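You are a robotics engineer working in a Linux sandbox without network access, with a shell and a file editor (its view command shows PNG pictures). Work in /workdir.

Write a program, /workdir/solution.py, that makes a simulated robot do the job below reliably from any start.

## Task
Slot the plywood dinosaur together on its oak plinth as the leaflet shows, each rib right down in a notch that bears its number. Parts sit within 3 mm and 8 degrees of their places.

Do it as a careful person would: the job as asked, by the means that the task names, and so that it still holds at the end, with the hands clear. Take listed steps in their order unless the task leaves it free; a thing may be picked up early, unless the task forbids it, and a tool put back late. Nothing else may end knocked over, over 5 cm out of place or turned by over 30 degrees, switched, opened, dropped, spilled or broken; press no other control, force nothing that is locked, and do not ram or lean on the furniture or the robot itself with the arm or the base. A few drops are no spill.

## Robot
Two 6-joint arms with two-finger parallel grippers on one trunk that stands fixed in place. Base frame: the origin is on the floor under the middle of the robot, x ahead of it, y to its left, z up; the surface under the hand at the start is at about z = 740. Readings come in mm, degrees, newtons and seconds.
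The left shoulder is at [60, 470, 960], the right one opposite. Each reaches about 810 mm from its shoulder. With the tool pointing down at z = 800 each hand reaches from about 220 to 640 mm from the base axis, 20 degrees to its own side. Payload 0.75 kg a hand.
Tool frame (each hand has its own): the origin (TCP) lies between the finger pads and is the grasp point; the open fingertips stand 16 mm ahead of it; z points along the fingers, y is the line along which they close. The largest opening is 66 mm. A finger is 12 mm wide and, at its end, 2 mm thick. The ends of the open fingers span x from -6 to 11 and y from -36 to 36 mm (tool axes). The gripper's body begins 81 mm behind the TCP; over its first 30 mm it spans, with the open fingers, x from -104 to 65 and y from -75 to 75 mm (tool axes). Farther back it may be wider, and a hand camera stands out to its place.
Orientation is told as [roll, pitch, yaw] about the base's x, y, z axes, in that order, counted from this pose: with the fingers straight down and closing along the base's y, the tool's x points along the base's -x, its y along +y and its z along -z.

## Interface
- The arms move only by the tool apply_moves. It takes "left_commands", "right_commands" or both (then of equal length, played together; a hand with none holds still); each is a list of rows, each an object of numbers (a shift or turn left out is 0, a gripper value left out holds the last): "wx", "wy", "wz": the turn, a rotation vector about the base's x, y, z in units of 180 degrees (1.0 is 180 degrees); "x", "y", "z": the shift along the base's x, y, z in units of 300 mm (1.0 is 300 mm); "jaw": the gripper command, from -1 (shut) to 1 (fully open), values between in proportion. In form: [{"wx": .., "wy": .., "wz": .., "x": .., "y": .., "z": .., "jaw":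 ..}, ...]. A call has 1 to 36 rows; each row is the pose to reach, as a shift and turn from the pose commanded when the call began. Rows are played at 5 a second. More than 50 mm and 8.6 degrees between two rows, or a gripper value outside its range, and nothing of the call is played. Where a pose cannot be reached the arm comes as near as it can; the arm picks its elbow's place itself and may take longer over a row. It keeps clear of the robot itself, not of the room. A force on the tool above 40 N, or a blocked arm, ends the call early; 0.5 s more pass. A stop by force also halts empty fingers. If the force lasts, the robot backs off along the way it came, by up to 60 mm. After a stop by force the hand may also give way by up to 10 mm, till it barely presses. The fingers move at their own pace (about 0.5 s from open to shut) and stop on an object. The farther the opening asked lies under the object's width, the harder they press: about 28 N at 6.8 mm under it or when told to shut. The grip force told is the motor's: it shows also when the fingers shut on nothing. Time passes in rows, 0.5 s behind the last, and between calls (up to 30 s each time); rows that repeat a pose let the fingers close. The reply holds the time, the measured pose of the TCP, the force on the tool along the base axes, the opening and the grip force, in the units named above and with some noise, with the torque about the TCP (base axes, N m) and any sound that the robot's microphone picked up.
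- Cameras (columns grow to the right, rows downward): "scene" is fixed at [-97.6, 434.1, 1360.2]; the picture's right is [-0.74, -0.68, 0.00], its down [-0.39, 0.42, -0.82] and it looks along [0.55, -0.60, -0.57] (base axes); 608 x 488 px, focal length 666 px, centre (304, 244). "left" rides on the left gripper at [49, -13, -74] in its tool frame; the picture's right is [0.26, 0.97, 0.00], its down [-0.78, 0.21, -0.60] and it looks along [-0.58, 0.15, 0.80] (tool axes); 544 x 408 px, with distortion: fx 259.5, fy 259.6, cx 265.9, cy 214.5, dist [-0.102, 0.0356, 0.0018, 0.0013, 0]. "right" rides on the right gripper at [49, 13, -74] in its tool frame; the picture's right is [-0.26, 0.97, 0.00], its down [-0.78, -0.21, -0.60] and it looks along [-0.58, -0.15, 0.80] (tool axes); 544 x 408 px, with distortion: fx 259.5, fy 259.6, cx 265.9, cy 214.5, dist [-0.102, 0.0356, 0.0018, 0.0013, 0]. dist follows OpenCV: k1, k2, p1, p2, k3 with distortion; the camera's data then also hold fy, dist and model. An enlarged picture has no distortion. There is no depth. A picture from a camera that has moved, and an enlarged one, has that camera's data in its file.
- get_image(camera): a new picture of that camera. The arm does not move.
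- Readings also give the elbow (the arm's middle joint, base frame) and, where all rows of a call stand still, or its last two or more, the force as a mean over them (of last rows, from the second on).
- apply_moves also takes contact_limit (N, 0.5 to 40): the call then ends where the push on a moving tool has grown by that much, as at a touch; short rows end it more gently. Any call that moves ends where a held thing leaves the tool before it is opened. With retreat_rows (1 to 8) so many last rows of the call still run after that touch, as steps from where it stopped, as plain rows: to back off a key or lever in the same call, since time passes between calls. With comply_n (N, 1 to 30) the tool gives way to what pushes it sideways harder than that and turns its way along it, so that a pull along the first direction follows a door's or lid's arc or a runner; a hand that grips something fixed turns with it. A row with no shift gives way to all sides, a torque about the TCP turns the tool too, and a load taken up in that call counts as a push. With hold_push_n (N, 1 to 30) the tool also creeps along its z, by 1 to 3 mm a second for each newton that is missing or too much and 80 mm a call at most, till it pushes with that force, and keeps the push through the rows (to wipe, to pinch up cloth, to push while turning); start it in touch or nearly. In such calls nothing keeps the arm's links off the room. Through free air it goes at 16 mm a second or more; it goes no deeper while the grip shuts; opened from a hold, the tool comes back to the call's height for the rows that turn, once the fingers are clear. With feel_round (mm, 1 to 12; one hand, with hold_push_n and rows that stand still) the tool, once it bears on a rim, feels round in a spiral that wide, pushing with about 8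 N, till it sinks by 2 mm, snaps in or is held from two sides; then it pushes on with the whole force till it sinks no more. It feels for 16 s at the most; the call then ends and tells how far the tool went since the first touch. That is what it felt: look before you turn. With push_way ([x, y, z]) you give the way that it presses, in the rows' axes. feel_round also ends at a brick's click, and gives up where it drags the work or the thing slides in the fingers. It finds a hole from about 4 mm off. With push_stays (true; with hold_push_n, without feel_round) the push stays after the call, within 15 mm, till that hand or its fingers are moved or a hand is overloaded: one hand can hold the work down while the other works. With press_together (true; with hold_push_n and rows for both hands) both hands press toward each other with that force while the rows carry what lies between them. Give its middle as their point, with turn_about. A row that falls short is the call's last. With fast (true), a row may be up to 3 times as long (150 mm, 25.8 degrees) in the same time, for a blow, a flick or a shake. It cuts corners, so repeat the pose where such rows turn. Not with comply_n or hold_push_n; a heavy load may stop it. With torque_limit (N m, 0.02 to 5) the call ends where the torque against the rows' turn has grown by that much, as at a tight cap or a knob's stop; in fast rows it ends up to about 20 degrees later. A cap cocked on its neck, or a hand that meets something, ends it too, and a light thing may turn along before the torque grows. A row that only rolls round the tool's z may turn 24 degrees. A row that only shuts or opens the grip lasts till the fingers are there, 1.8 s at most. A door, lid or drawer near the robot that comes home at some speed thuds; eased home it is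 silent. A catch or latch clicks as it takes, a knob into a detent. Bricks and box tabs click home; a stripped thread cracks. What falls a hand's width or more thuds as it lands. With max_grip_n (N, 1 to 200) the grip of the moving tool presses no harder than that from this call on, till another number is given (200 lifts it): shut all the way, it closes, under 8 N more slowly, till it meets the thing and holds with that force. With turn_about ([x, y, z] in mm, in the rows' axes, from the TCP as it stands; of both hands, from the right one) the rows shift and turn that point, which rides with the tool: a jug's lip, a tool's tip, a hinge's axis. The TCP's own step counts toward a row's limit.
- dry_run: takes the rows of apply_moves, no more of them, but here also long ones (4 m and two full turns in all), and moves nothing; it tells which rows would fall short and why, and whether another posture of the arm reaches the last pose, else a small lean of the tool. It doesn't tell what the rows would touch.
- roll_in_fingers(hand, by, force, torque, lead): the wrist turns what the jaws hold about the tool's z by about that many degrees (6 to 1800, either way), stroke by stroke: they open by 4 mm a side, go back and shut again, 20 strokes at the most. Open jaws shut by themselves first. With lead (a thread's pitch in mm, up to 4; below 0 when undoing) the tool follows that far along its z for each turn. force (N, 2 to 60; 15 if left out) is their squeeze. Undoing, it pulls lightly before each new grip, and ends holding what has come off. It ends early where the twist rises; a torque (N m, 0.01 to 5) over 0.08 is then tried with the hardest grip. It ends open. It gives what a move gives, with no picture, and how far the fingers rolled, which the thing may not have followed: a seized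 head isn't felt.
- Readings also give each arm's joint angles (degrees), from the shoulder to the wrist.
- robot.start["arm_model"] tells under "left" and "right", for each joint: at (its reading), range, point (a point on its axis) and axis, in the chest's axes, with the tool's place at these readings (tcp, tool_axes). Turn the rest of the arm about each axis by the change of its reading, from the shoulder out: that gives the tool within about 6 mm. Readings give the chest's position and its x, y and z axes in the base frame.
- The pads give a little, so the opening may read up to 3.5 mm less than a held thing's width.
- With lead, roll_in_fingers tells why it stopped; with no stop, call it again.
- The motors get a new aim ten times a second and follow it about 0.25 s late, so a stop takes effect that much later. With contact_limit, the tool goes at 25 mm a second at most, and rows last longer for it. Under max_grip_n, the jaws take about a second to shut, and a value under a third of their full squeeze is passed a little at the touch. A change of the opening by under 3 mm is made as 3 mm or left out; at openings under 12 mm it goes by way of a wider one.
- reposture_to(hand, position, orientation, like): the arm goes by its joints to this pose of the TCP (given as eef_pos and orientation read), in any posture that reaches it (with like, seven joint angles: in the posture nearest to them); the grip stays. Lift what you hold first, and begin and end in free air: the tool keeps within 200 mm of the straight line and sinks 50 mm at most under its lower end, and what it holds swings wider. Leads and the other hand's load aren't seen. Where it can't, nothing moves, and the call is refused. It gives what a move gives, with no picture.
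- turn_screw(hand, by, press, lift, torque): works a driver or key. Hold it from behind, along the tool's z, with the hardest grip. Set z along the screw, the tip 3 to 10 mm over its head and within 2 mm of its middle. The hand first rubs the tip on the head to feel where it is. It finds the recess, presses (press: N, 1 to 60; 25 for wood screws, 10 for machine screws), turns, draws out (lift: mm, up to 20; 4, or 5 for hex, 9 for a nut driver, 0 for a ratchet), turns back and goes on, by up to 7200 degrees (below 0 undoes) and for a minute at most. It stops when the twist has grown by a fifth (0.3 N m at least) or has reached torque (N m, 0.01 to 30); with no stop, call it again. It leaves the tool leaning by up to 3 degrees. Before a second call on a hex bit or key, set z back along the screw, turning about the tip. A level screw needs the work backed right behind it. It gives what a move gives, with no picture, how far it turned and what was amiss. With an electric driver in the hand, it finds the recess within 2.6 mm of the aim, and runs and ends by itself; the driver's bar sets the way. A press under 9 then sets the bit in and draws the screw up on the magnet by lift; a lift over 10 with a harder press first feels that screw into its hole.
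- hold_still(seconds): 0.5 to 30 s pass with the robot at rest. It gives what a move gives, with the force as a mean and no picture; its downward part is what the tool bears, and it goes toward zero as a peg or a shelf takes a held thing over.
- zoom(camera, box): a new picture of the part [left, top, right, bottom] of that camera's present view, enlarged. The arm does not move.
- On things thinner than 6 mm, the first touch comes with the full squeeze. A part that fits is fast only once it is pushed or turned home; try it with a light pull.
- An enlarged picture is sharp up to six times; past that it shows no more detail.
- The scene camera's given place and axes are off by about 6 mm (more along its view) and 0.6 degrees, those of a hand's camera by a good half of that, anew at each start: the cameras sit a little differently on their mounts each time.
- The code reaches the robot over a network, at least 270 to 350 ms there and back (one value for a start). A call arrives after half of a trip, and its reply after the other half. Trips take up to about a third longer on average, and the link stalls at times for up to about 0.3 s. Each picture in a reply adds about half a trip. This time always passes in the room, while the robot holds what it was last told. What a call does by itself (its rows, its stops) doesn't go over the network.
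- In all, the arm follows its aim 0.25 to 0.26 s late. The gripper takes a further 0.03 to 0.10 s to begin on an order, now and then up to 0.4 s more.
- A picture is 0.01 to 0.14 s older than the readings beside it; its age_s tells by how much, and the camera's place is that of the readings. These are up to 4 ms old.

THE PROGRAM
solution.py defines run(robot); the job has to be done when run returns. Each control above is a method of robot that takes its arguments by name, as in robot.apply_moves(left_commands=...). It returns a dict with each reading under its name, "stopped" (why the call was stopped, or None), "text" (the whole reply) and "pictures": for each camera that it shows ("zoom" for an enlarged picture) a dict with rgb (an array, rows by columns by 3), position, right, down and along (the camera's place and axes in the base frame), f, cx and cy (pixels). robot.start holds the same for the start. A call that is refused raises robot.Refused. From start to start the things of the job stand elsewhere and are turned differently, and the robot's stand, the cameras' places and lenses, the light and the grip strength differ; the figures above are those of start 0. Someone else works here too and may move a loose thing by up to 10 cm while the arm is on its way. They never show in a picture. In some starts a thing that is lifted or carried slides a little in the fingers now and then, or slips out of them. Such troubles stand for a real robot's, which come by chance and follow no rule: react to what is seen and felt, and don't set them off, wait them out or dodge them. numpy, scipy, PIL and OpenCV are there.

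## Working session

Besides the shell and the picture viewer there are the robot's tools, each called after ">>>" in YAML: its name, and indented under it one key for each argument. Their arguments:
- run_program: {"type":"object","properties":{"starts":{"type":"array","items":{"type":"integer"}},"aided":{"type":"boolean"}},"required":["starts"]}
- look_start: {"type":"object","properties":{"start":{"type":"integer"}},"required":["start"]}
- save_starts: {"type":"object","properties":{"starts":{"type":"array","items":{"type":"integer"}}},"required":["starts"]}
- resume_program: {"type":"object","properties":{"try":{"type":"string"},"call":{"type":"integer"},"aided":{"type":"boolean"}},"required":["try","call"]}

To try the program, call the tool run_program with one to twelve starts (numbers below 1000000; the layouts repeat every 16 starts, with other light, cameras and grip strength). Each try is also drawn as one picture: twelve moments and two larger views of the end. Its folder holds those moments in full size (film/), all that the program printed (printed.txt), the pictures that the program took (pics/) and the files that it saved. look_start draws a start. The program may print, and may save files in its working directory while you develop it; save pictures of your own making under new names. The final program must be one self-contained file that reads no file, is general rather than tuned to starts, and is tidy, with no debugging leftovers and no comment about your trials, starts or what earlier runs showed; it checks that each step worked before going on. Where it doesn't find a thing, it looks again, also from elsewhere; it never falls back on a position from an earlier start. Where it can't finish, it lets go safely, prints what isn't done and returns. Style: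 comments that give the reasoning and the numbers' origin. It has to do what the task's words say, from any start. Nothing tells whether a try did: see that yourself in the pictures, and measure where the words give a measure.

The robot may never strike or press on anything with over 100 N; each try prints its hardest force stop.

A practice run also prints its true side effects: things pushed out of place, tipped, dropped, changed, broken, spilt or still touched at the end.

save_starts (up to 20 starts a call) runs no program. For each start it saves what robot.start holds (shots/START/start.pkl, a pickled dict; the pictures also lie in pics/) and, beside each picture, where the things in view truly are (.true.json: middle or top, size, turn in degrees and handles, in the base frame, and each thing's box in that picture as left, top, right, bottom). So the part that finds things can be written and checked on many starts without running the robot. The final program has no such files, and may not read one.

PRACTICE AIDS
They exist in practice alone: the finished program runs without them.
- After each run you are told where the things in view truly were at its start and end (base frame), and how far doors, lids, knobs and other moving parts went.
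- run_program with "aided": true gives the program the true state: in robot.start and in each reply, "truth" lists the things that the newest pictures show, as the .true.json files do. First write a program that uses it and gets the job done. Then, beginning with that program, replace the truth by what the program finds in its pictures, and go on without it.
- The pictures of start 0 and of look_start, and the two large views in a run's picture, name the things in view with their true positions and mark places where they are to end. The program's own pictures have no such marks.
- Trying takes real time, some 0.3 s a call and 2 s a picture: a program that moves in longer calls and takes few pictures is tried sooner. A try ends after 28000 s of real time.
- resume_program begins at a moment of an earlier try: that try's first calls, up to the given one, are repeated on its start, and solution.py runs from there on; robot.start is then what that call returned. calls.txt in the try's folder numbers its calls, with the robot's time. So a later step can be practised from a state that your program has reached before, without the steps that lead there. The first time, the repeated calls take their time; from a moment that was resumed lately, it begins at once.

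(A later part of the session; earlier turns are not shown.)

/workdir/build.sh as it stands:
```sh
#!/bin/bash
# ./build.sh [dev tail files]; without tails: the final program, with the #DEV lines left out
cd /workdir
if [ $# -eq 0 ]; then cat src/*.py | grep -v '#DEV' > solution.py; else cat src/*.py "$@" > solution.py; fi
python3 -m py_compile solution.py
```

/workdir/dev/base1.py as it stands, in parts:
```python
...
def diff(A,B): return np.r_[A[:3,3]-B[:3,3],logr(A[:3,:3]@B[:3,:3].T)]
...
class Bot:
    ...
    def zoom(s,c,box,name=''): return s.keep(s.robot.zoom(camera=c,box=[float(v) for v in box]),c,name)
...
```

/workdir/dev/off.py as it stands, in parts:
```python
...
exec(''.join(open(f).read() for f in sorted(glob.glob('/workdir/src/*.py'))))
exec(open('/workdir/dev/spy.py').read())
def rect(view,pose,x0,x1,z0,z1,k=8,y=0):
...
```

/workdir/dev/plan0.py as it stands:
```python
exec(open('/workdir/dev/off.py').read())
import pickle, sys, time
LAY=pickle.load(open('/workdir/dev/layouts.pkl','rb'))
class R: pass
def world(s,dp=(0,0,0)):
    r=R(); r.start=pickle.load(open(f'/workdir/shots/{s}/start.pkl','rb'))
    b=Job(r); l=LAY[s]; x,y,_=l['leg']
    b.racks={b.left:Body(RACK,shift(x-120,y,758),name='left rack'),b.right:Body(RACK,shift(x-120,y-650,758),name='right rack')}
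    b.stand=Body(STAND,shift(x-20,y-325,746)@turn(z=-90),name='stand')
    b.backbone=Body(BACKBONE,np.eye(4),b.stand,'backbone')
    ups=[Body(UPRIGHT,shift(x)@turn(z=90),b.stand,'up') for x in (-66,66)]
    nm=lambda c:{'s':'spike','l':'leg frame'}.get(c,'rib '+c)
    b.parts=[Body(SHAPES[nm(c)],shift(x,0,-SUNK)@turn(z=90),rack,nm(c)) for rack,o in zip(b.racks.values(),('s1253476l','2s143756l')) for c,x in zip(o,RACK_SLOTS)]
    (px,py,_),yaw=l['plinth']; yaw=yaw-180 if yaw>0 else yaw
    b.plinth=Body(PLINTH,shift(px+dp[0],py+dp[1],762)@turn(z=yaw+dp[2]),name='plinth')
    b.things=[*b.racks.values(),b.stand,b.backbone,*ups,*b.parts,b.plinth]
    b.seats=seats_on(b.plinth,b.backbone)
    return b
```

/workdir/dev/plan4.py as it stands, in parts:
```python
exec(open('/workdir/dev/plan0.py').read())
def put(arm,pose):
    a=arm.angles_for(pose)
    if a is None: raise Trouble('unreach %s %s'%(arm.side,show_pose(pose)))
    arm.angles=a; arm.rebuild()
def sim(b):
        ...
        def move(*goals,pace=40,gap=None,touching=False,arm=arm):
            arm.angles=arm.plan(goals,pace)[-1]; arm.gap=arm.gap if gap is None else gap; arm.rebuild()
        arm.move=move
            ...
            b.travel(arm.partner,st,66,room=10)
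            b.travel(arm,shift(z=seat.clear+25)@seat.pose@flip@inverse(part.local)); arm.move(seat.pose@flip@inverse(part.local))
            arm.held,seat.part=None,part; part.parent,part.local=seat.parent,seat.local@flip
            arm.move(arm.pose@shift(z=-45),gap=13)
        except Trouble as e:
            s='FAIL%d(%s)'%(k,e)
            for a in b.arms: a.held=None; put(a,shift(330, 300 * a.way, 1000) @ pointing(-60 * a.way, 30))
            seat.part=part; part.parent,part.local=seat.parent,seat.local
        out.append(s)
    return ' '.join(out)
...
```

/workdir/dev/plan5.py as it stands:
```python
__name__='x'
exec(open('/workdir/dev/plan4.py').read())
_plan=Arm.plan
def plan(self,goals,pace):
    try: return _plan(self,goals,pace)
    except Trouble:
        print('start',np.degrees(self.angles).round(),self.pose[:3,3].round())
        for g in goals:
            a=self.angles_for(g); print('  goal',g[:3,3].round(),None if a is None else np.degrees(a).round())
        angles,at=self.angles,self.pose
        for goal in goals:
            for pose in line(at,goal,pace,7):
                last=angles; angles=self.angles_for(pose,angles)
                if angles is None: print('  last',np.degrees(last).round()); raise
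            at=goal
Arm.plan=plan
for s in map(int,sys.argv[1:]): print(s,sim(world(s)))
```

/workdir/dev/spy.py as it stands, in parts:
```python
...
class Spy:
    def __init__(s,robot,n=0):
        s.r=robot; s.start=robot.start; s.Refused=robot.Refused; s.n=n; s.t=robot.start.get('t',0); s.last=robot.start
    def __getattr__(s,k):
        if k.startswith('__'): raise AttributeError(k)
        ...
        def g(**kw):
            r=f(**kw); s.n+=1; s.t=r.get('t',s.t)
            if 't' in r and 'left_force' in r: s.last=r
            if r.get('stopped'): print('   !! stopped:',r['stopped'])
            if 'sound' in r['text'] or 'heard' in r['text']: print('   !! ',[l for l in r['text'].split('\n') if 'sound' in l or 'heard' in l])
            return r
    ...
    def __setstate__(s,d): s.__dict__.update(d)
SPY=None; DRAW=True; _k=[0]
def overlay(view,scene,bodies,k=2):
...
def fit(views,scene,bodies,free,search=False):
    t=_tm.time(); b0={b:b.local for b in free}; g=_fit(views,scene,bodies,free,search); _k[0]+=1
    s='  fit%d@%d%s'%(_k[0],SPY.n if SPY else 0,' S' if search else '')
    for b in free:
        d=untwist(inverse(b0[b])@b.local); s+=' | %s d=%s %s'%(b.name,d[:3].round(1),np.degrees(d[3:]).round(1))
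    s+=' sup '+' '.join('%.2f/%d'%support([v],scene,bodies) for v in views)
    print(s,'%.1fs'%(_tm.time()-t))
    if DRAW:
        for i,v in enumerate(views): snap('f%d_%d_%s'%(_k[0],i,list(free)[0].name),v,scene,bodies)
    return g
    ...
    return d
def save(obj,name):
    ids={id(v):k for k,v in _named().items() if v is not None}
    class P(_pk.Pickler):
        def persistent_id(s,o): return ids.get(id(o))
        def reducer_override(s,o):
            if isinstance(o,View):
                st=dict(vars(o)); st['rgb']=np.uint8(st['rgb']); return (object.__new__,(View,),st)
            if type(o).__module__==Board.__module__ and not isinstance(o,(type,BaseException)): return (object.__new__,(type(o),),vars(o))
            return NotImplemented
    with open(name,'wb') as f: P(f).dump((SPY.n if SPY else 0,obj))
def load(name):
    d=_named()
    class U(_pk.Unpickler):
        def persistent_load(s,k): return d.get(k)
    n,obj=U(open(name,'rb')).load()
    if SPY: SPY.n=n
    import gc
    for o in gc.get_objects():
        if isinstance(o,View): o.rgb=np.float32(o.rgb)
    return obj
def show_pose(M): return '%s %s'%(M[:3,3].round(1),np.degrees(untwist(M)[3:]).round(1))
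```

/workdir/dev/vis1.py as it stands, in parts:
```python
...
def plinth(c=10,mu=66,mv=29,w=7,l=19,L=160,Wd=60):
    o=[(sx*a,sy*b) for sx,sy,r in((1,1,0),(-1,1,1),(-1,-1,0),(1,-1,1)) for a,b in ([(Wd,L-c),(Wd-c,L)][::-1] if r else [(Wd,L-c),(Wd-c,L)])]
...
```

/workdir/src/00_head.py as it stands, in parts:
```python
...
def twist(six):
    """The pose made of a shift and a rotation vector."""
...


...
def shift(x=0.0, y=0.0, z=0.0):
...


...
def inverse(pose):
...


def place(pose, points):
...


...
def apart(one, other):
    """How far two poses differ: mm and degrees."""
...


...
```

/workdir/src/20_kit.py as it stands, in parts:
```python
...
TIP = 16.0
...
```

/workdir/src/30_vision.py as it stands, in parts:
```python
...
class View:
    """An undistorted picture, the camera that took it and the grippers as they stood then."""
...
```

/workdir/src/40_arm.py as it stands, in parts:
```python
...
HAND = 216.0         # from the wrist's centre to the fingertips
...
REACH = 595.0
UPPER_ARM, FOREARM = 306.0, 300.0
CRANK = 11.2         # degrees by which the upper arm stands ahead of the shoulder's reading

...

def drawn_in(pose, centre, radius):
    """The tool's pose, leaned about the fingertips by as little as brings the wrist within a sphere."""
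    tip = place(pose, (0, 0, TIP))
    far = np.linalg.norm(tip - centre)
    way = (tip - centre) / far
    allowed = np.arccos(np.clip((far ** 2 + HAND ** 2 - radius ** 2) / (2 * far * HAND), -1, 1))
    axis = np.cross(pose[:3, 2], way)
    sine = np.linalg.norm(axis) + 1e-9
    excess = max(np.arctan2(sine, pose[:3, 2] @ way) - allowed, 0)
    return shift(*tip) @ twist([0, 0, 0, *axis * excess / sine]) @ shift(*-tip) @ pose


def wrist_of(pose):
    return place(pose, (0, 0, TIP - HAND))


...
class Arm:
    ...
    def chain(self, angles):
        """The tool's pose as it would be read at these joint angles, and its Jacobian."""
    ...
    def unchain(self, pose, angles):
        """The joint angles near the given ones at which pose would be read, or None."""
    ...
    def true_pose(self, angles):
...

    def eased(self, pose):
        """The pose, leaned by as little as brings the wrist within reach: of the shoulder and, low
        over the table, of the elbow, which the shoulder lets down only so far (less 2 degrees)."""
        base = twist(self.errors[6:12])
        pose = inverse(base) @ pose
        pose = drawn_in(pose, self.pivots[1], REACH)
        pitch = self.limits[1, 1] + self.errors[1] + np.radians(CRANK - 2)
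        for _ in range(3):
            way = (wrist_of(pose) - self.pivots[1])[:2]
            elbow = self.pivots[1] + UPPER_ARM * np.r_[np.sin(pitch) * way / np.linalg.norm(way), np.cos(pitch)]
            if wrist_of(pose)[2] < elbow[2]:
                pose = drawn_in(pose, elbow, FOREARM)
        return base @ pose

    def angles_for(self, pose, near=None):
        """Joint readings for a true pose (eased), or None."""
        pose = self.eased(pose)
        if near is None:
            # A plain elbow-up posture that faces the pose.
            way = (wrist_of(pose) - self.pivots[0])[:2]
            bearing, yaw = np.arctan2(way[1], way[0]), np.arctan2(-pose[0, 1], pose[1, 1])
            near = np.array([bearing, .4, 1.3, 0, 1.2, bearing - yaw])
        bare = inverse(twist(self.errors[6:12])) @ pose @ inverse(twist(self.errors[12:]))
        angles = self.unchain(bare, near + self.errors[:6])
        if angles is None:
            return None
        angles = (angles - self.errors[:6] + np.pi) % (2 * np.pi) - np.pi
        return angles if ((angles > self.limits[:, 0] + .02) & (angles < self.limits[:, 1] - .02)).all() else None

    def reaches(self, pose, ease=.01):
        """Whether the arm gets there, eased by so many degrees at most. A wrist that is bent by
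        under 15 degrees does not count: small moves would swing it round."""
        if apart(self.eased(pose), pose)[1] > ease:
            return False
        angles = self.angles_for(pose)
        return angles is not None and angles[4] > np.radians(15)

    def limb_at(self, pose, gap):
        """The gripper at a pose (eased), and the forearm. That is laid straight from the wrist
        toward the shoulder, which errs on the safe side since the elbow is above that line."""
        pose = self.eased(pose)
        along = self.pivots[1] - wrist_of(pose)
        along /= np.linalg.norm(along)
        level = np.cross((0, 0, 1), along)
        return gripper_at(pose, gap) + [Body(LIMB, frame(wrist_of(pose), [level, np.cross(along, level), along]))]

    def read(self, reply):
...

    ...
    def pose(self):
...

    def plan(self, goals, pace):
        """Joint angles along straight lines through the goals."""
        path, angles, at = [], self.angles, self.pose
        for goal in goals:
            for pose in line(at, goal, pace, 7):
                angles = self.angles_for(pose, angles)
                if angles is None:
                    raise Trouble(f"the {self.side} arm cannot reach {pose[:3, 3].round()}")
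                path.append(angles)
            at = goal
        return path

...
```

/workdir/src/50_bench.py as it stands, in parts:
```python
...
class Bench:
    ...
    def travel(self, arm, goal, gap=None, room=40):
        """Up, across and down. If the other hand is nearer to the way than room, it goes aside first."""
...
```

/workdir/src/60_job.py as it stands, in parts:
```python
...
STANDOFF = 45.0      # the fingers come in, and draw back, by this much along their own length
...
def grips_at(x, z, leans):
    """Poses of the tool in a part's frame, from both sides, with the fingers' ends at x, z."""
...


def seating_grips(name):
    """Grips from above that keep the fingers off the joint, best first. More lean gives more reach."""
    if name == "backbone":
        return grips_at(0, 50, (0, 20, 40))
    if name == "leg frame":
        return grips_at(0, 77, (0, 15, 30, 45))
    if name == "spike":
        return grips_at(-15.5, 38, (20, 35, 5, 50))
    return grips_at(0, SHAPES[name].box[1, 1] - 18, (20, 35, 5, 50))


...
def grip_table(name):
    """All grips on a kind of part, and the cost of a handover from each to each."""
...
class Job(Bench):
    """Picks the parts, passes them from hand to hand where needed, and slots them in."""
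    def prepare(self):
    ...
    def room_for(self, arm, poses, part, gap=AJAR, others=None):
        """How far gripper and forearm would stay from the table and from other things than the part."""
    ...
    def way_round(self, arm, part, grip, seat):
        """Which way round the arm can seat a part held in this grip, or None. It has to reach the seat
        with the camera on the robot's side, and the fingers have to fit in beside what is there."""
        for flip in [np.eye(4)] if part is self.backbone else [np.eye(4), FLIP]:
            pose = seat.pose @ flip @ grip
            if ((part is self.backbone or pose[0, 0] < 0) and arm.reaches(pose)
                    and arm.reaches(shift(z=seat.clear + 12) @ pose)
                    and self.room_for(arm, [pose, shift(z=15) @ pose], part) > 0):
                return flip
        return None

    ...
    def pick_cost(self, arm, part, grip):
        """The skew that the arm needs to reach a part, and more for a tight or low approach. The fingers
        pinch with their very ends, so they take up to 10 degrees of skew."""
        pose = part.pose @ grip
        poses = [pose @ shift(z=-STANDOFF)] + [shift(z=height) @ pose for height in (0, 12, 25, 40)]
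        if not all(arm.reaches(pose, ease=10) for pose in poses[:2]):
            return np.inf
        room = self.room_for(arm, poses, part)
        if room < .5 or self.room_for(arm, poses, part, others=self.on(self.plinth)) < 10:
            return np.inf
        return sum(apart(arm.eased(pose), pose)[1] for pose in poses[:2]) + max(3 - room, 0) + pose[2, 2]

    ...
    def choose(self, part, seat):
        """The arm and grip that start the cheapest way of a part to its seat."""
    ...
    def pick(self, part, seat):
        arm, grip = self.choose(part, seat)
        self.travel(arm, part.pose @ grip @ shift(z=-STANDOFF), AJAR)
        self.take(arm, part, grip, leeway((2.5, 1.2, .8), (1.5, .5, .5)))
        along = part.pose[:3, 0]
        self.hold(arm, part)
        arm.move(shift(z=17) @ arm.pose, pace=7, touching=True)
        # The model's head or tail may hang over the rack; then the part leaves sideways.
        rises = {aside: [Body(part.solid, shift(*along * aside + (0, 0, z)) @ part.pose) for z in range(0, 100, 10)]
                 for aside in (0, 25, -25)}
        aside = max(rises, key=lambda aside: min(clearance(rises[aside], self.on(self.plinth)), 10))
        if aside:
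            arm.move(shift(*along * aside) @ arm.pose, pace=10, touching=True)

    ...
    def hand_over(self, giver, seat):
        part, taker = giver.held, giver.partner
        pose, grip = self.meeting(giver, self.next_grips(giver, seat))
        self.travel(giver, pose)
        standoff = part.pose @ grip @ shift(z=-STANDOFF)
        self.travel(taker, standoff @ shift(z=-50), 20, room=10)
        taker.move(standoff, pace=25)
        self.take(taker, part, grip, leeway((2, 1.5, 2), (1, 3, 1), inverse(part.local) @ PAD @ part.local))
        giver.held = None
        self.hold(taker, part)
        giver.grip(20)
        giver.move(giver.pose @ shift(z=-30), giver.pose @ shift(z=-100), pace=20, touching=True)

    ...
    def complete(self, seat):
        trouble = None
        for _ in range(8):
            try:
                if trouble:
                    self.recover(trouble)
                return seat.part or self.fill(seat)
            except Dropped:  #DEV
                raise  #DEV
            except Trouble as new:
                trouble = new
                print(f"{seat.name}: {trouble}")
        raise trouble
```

```bash
cd /workdir && python3 - <<'E'
p='/workdir/src/40_arm.py'; s=open(p).read()
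a=s.index('    def angles_for'); b=s.index('    def reaches')
s=s[:a]+'''    def angles_for(self, pose):
        """Joint readings for a true pose (eased), with the elbow up and the wrist bent downward; or None."""
        bare = inverse(twist(self.errors[6:12])) @ self.eased(pose) @ inverse(twist(self.errors[12:]))
        way, sense = wrist_of(bare) - self.pivots[1], np.sign(self.axes[0, 2])
        # Upper arm and forearm are nearly alike, so each leaves the line to the wrist by the same angle.
        bend = np.arccos(min(np.linalg.norm(way) / (UPPER_ARM + FOREARM), 1))
        pitch = np.arctan2(np.hypot(*way[:2]), way[2])
        angles = np.r_[sense * np.arctan2(way[1], way[0]), pitch - bend - CRANK, 2 * bend + CRANK, 0, 0, 0]
        wrist = (inverse(self.chain(angles)[0]) @ bare)[:3, :3]
        angles[3:] = (sense * np.arctan2(wrist[1, 2], wrist[0, 2]), np.arctan2(np.hypot(*wrist[:2, 2]), wrist[2, 2]),
                      sense * np.arctan2(wrist[2, 1], -wrist[2, 0]))
        angles = self.unchain(bare, angles)
        if angles is None:
            return None
        angles = angles - self.errors[:6]
        return angles if ((angles > self.limits[:, 0] + .02) & (angles < self.limits[:, 1] - .02)).all() else None

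'''+s[b:]
s=s.replace("CRANK = 11.2         # degrees by which the upper arm stands ahead of the shoulder's reading","CRANK = np.radians(11.2)   # by this the upper arm stands ahead of the shoulder's reading")
s=s.replace("np.radians(CRANK - 2)","CRANK - np.radians(2)")
s=s.replace('''        path, angles, at = [], self.angles, self.pose
''','''        path, at = [], self.pose
''').replace("angles = self.angles_for(pose, angles)","angles = self.angles_for(pose)")
s=s.replace('''    def limb_at(''','''    def works_at(self, pose, ease=.01):
        """Whether the arm gets there, and from there straight up to 1050 mm, which clears the model."""
        return self.reaches(pose, ease) and self.reaches(shift(z=max(1050 - pose[2, 3], 0)) @ pose, ease + 30)

    def limb_at(''')
open(p,'w').write(s)
p='/workdir/src/60_job.py'; s=open(p).read()
s=s.replace("and arm.reaches(pose)\n                    and arm.reaches(shift(z=seat.clear + 12) @ pose)","and arm.works_at(pose)\n                    and arm.reaches(shift(z=seat.clear + 12) @ pose)")
s=s.replace("if not all(arm.reaches(pose, ease=10) for pose in poses[:2]):","if not all(arm.works_at(pose, ease=10) for pose in poses[:2]):")
open(p,'w').write(s)
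E
cat > dev/an13.py <<'E'
exec(open('/workdir/dev/plan0.py').read())
b=world(0); rng=np.random.default_rng(0)
for arm in b.arms:
    bad=0;t=time.time()
    for _ in range(300):
        q=np.radians(rng.uniform([-60,-20,40,-170,8,-170],[100,60,150,170,120,170])); p=arm.true_pose(q)
        if np.linalg.norm((wrist_of(p)-arm.pivots[1])[:2])<80 or apart(arm.eased(p),p)[1]>.01: continue
        a=arm.angles_for(p)
        if a is None or np.abs(a-q).max()>.01: bad+=1; print(np.degrees(q).round(),None if a is None else np.degrees(a).round())
    print(arm.side,bad,time.time()-t)
E
python3 dev/an13.py | tail; sed -i 's/last=angles; angles=self.angles_for(pose,angles)/last=angles; angles=self.angles_for(pose)/' dev/plan5.py
cat >> dev/plan4.py <<'E'
E
python3 - <<'E'
p='/workdir/dev/plan4.py'; s=open(p).read()
s=s.replace("arm.angles=arm.plan(goals,pace)[-1];","path=arm.plan(goals,pace); j=np.degrees(np.abs(np.diff([arm.angles]+path,axis=0)).max()); w=np.degrees(min(a[4] for a in path)); WARN.extend(['!%s%.0f/%.0f'%(arm.side[0],j,w)] if j>25 or w<10 else []); arm.angles=path[-1];")
s=s.replace("def put(","WARN=[]\ndef put(").replace("        out.append(s)","        out.append(s+''.join(WARN)); WARN.clear()")
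open(p,'w').write(s)
E
export OMP_NUM_THREADS=1 OPENBLAS_NUM_THREADS=1; (python3 dev/plan5.py 0 1 2 3 4 5 6 7 > /tmp/a.txt 2>&1 & python3 dev/plan5.py 8 9 10 11 12 13 14 15 > /tmp/b.txt 2>&1; wait); cat /tmp/a.txt /tmp/b.txt | cut -c1-320
```

```text
left 0 0.35262489318847656
right 0 0.3544647693634033
0 *l11>r1 r0 r0 *l0 *r2 *l3 *l13>r0 *r2~2 *l11>r0 *l11>r0 r2 r0 r6 r0 r0 r0 r0 r0 *r0
1 *l11>r1 r0 r0 *r0 *r2 *l13>r0 *r2 *r2 *l11>r0 *l11>r0 r3 r0 r6 r0 r0 r0 r0 r0 *r0
2 *l11>r1 r0 r0 *r0 *r2 *r0 *r2 *r0 *l11>r0 r0 r3 r0 r0 r0 r0 r0 *r2 r0 *r0
3 *l5 r0 r0 *l0 *r2 *l0 *l3 *l3 *l11>r0 *l11>r0 r2 r0 r6 r0 r0 r0 r0 r0 *r0
4 *l11>r1 r0 r0 *r0 *r2 *l13>r0 *l13>r0 *r0 *r2~2 *r2 r3 r0 r6 r0 r0 r0 r0 r0 *r0
5 *l5 r0 r0 *l0 *l2 *l0 *l3 *l3 *l11>r0 r0 r3 r0 r0 r0 r0 r0 *l11>r0 r0 *r2
6 *l11>r1 r0 r0 *l0 *r2 *l13>r0 *l13>r0 *r2~2 *l11>r0 *l11>r0 r6 r0!r26/21 r6 r0 r0 r0 r0 r0 *r0
7 *l11>r1 r0 r0 *r0 *r2 *r0 *r2 *r0 *l11>r0 *r2 r3 r0 r7 r0 r0 r0 r0 r0 *r0
8 *l11~8>r1!l25/21 r0 r0 *r0 *r2 *l13>r0 *l13>r0 *r2 *l11~1>r0 r0 r6 r0 r0 r0 r0 r1 *l11>r0 r0 *r0
9 *l11~8>r1 r0 r0 *r0 *r2 *l13>r0 *l13>r0 *r2 r1 r0 r6 r0!r25/21 r0 r0 r0 *l11~1>r0 *l11>r0 r0 *r0
10 *l11>r1!l28/23 r0 r0 *r0 *r2 *r0 *r2 *r0 *l11>r0 *r2 r6 r0 FAIL12(there is no way to take the rib 3 to its seat) r0 r0 r0 r0 r0 *r4
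11 *l11>r1 r0 r0 *r0 *r2 *r0 *r2 *r0 *l11>r0 *r2 r3 r0 r7 r0 r0 r0 r0 r0 *r0
12 *l11>r1 r0 r0 *l0 *l3 *l0 *l13>r0!l30/21!l26/22 *r2~2 *l11>r0 *l11>r0 r6>l13>r0 r0 r6 r0 r0 r0 r0 r0 *l1>r10>l11>r0
13 *l11~8>r1 r0 r0 *r0 *r2 *l13>r0 *l13>r0 *r2 r1 r0 r6!r29/18 r0!r27/20 r0 r0 r0 *l11~1>r0 *l11>r0 r0 *r0
14 *l11>r1 r0 r0 *l0 *l3 *l2 *l13>r0 *r2~2 *l11>r0 *l11>r0 r2 r0 r6 r0 r0 r0 r0 r0 *r0
15 *l11>r1 r0 r0 *r0 *r2 *l1 *l13>r0 *r2 *l11>r0 *l11>r0 r3 r0 r6 r0 r0 r0 r0 r0 *l11>r0
```

```bash
cd /workdir && cat > dev/plan6.py <<'E'
exec(open('/workdir/dev/plan0.py').read())
b=world(10); R=b.right; part=b.parts[13]; print(part.name)
for x,d in ((0,18),(-4,18),(0,14),(-4,14)):
  row=[]
  for lean in (20,30,35,40,45,50):
    for g in grips_at(x,part.solid.box[1,1]-d,(lean,)):
        pose=part.pose@g; poses = [pose @ shift(z=-STANDOFF)] + [shift(z=height) @ pose for height in (0, 12, 25, 40)]
        up=R.angles_for(shift(z=1050-pose[2,3])@poses[0]); a=R.angles_for(pose)
        row.append('%d:%s'%(lean,'%.1f(%s,%s)'%(b.room_for(R,poses,part),None if a is None else round(np.degrees(a[4])),None if up is None else round(np.degrees(up[4])))))
  print(x,d,' '.join(row))
E
python3 dev/plan6.py
```

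```text
rib 3
0 18 20:-1.7(70,116) 20:-1.7(49,93) 30:-0.9(78,123) 30:-0.9(50,89) 35:0.3(82,None) 35:0.3(51,88) 40:1.3(87,None) 40:1.3(54,88) 45:2.2(91,None) 45:2.2(56,87) 50:3.2(95,None) 50:3.2(60,88)
-4 18 20:-1.9(70,117) 20:-1.9(49,93) 30:0.4(78,124) 30:0.4(50,90) 35:1.6(83,None) 35:1.6(52,89) 40:2.6(87,None) 40:2.6(54,88) 45:3.6(92,None) 45:3.6(57,88) 50:5.4(96,None) 50:5.4(60,88)
0 14 20:-1.9(70,116) 20:-1.9(49,93) 30:0.2(78,123) 30:0.2(50,89) 35:1.4(83,None) 35:1.4(52,88) 40:2.4(87,None) 40:2.4(54,88) 45:3.2(91,None) 45:3.2(57,87) 50:3.9(96,None) 50:3.9(60,88)
-4 14 20:-1.2(71,117) 20:-1.2(49,93) 30:1.5(79,124) 30:1.5(50,90) 35:2.7(83,None) 35:2.7(52,89) 40:3.6(88,None) 40:3.6(54,88) 45:4.4(92,None) 45:4.4(57,88) 50:5.4(96,None) 50:5.4(60,88)
```

```bash
cd /workdir && python3 - <<'E'
p='/workdir/src/40_arm.py'; s=open(p).read()
a=s.index('def drawn_in'); b=s.index('def wrist_of')
s=s[:a]+'''def leaned(pose, way, allowed):
    """The tool's pose, leaned about the fingertips till it points within an angle of a direction."""
    tip, axis = place(pose, (0, 0, TIP)), np.cross(pose[:3, 2], way)
    sine = np.linalg.norm(axis) + 1e-9
    excess = np.arctan2(sine, pose[:3, 2] @ way) - allowed
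    return pose if excess < 0 else shift(*tip) @ twist([0, 0, 0, *axis * excess / sine]) @ shift(*-tip) @ pose


def drawn_in(pose, centre, radius):
    """The tool's pose, leaned till the wrist is within a sphere."""
    way = place(pose, (0, 0, TIP)) - centre
    far = np.linalg.norm(way)
    return leaned(pose, way, np.arccos(np.clip((far ** 2 + HAND ** 2 - radius ** 2) / (2 * far * HAND), -1, 1)))


'''+s[b:]
a=s.index('    def eased(self, pose):'); b=s.index('    def reaches')
s=s[:a]+'''    def posture(self, pose):
        """The bearing of the wrist from the shoulder, and how far upper arm and forearm are bent from
        upright. They are nearly alike in length, so each leaves the line to the wrist by the same angle."""
        way = wrist_of(pose) - self.pivots[1]
        bend = np.arccos(min(np.linalg.norm(way) / (UPPER_ARM + FOREARM), 1))
        pitch = np.arctan2(np.hypot(*way[:2]), way[2])
        return np.arctan2(way[1], way[0]), pitch - bend, pitch + bend

    def eased(self, pose):
        """The pose, leaned by as little as brings it within reach, with the shoulder 2 degrees
        and the wrist 5 degrees short of their limits."""
        base, limits = twist(self.errors[6:12]), self.limits[:, 1] + self.errors[:6]
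        lowest = limits[1] + CRANK - np.radians(2)
        pose = drawn_in(inverse(base) @ pose, self.pivots[1], REACH)
        for _ in range(3):
            bearing, upper, fore = self.posture(pose)
            if upper > lowest:
                pose = drawn_in(pose, self.pivots[1] + UPPER_ARM * direction(bearing, lowest), FOREARM)
            pose = leaned(pose, direction(bearing, fore), limits[4] - np.radians(5))
        return base @ pose

    def angles_for(self, pose):
        """Joint readings for a true pose (eased), with the elbow up and the wrist bent downward; or None."""
        bare = inverse(twist(self.errors[6:12])) @ self.eased(pose) @ inverse(twist(self.errors[12:]))
        (bearing, upper, fore), sense = self.posture(bare), np.sign(self.axes[0, 2])
        angles = np.r_[sense * bearing, upper - CRANK, fore - upper + CRANK, 0, 0, 0]
        wrist = (inverse(self.chain(angles)[0]) @ bare)[:3, :3]
        angles[3:] = (sense * np.arctan2(wrist[1, 2], wrist[0, 2]), np.arctan2(np.hypot(*wrist[:2, 2]), wrist[2, 2]),
                      sense * np.arctan2(wrist[2, 1], -wrist[2, 0]))
        angles = self.unchain(bare, angles)
        if angles is None:
            return None
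        angles = angles - self.errors[:6]
        return angles if ((angles > self.limits[:, 0] + .02) & (angles < self.limits[:, 1] - .02)).all() else None

'''+s[b:]
s=s.replace('''def wrist_of(pose):''','''def direction(bearing, pitch):
    return np.array([np.sin(pitch) * np.cos(bearing), np.sin(pitch) * np.sin(bearing), np.cos(pitch)])


def wrist_of(pose):''')
open(p,'w').write(s)
p='/workdir/src/60_job.py'; s=open(p).read()
s=s.replace("box[1, 1] - 18, (20, 35, 5, 50))","box[1, 1] - 17, (20, 35, 5, 45))")
open(p,'w').write(s)
E
python3 dev/an13.py | tail -4
export OMP_NUM_THREADS=1 OPENBLAS_NUM_THREADS=1; (python3 dev/plan5.py 0 1 2 3 4 5 6 7 > /tmp/a.txt 2>&1 & python3 dev/plan5.py 8 9 10 11 12 13 14 15 > /tmp/b.txt 2>&1; wait); cat /tmp/a.txt /tmp/b.txt | cut -c1-320
```

```text
left 0 0.3368511199951172
right 0 0.331920862197876
0 *l11>r1 r0 r0 *l0 *r2 *l3 *l13>r0 *r2~2 *l11>r0 *l11>r0 r2 r0 r3 r0 r0 r0 r0 r0 *r0
1 *l11>r1 r0 r0 *r0 *r2 *l13>r0 *r2 *r2 *l11>r0 *l11>r0 r3 r0 r3 r0 r0 r0 r0 r0 *r0
2 *l11>r1 r0 r0 *r0 *r2 *r0 *r2 *r0 *l11>r0 r0 r2 r0 r0 r0 r0 r0 *r2 r0 *r0
3 *l5 r0 r0 *l0 *r2 *l0 *l3 *l2 *l11>r0 *l11>r0 r2 r0 r3 r0 r0 r0 r0 r0 *r0
4 *l11>r1 r0 r0 *r0 *r2 *l13>r0 *l13>r0 *r0 *r2~2 *r2 r3 r0 r3 r0 r0 r0 r0 r0 *r0
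5 *l5 r0 r0 *l0 *l2 *l0 *l2 *l2 *l11>r0 r0 r3 r0 r0 r0 r0 r0 *l11>r0 r0 *r2
6 *l11>r1 r0 r0 *l0 *r2 *l13>r0 *l13>r0 *r2~2 *l11>r0 *l11>r0 r6 r0!r25/19 r2 r0 r0 r0 r0 r0 *r0
7 *l11>r1 r0 r0 *r0 *r2 *r0 *r2 *r0 *l11>r0 *r2 r2 r0 r3 r0 r0 r0 r0 r0 *r0
8 *l11~8>r1!l25/21 r0 r0 *r0 *r2 *l13>r0 *l13>r0 *r2 *l11~1>r0 r0 r3>l12>r1 r0 r0 r0 r0 r1 *l11>r0 r0 *r0
9 *l11~8>r1 r0 r0 *r0 *r2 *l13>r0 *l13>r0 *r2 r1 r0 r6 r0!r26/20 r0 r0 r0 *l11~1>r0 *l11>r0 r0 *r0
10 *l11>r1!l28/23 r0 r0 *r0 *r2 *r0 *r2 *r0 *l11>r0 *r2 r2>l13>r0 r0 r7>l12>r1 r0 r0 r0 r0 r0 *r4
11 *l11>r1 r0 r0 *r0 *r2 *r0 *r2 *r0 *l11>r0 *r2 r2 r0 r3 r0 r0 r0 r0 r0 *r0
12 *l11>r1 r0 r0 *l0 *l3 *l0 *l13>r0!l30/21!l26/22 *r2~2 *l11>r0 *l11>r0 r2>l13>r0 r0 r3 r0 r0 r0 r0 r0 *l1>r10>l11>r0
13 *l11~8>r1 r0 r0 *r0 *r2 *l13>r0 *l13>r0 *r2 r1 r0 r3>l12>r1 r0 r0 r0 r0 *l11~1>r0 *l11>r0 r0 *r0
14 *l11>r1 r0 r0 *l0 *l3 *l2 *l13>r0 *r2~2 *l11>r0 *l11>r0 r2 r0 r3 r0 r0 r0 r0 r0 *r0
15 *l11>r1 r0 r0 *r0 *r2 *l1 *l13>r0 *r2 *l11>r0 *l11>r0 r3 r0 r3 r0 r0 r0 r0 r0 *l11>r0
```

```bash
cd /workdir && python3 - <<'E'
p='dev/spy.py'; s=open(p).read()
s=s.replace("s.last=robot.start\n","s.last=robot.start; s.z=0; s.log=[]\n")
s=s.replace("            if r.get('stopped'): print","            if k=='zoom': s.z+=1\n            s.log.append((s.n,k,{a:b for a,b in r.items() if a not in ('pictures','text') and (a!='truth' or k=='zoom')}))\n            if r.get('stopped'): print")
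s=s.replace("SPY=None; DRAW=True; _k=[0]","""SPY=None; DRAW=False; REC=False; _k=[0]
_vi=View.__init__
def _init(s,*a): _vi(s,*a); s.index=SPY.z-1 if SPY else None; s.tag=TAG
View.__init__=_init; TAG=_os.urandom(4).hex()""")
s=s.replace("    t=_tm.time(); b0=","    who=_sys._getframe(1).f_code.co_name\n    if REC and who!='sight': save((views,scene,bodies,free,search),'fits/%03d_%s.pkl'%(_k[0]+1,who),False)\n    t=_tm.time(); b0=")
s=s.replace("s='  fit%d@%d%s'%(_k[0],SPY.n if SPY else 0,' S' if search else '')","s='  fit%d@%d %s%s'%(_k[0],SPY.n if SPY else 0,who,' S' if search else '')")
s=s.replace("    for b in free:\n        d=","    for b in list(free)[:1 if who=='check_model' else 2]:\n        d=")
s=s.replace("    print(s,'%.1fs'%(_tm.time()-t))","    if who!='sight': print(s)")
s=s.replace("def save(obj,name):","def save(obj,name,rgb=True):\n    _os.makedirs(_os.path.dirname(name) or '.',exist_ok=True)")
s=s.replace("st['rgb']=np.uint8(st['rgb']);","st['rgb']=np.uint8(st['rgb']) if rgb else None;")
s=s.replace("        if isinstance(o,View): o.rgb=np.float32(o.rgb)","""        if isinstance(o,View):
            if o.rgb is None:
                import glob
                o.rgb=cv2.imread(sorted(glob.glob(_os.path.dirname(_os.path.dirname(name))+'/pics/*zoom.png'),key=lambda f:int(f.split('/')[-1].split('_')[0]))[o.index])[...,::-1]
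            o.rgb=np.float32(o.rgb)""")
s=s.replace("    import gc\n    for o in gc.get_objects():\n","    import gc\n    for o in (obj[0] if '/fits/' in name else gc.get_objects()):\n")
open(p,'w').write(s)
E
cat > dev/full.py <<'E'
def run(robot):
    global SPY,REC
    SPY=robot=Spy(robot); t=_tm.time(); REC=True
    out=_sys.stdout; _sys.stdout=open('log.txt','w',buffering=1); k=-1
    b=Job(robot)
    try:
        b.prepare()
        print('survey',robot.n,'calls',robot.t,'s; real',_tm.time()-t,''.join(p.name[-1] for p in b.parts),show_pose(b.plinth.pose))
        b.shots=[]; b.sightings=[]; save(b,'s0.pkl'); print('saved 0 at',robot.n)
        for k,seat in enumerate(b.seats):
            print('=== seat',k,seat.name); b.complete(seat); save(b,'s%d.pkl'%(k+1)); print('saved',k+1,'at',robot.n,'t',robot.t)
        msg='done'
    except Exception as e:
        _tb.print_exc(file=_sys.stdout); msg='TROUBLE seat %d: %r'%(k,e); save(b,'fail.pkl')
        robot.hold_still(seconds=2)
        for c,box in (('left',[0,0,544,408]),('right',[0,0,544,408]),('scene',[0,0,608,488])): robot.zoom(camera=c,box=box)
    _pk.dump(robot.log,open('replies.pkl','wb'))
    print(msg,'at',robot.n); _sys.stdout=out; print(msg[:150],'at',robot.n,'real %.0f'%(_tm.time()-t))
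E
python3 - <<'E'
p='/workdir/src/60_job.py'; s=open(p).read()
s=s.replace('''        arm, grip = self.choose(part, seat)
''','''        arm, grip = self.choose(part, seat)
        print(" pick", arm.side, [g is grip for g in grip_table(part.name)[0]].index(True), part.pose[:3, 3].round())  #DEV
''')
s=s.replace('''        self.travel(giver, pose)
''','''        print(" hand over", [g is grip for g in grip_table(part.name)[0]].index(True))  #DEV
        self.travel(giver, pose)
''')
s=s.replace('''                print(f"{seat.name}: {trouble}")''','''                print(f"{seat.name}: {trouble}")
                print("   !! trouble at", SPY.n)  #DEV''')
open(p,'w').write(s)
E
./build.sh dev/spy.py dev/full.py; df -h /workdir | tail -1; du -sh runs
```

```text
/dev/vda        252G  2.5G   79G   4% /
994M	runs
```

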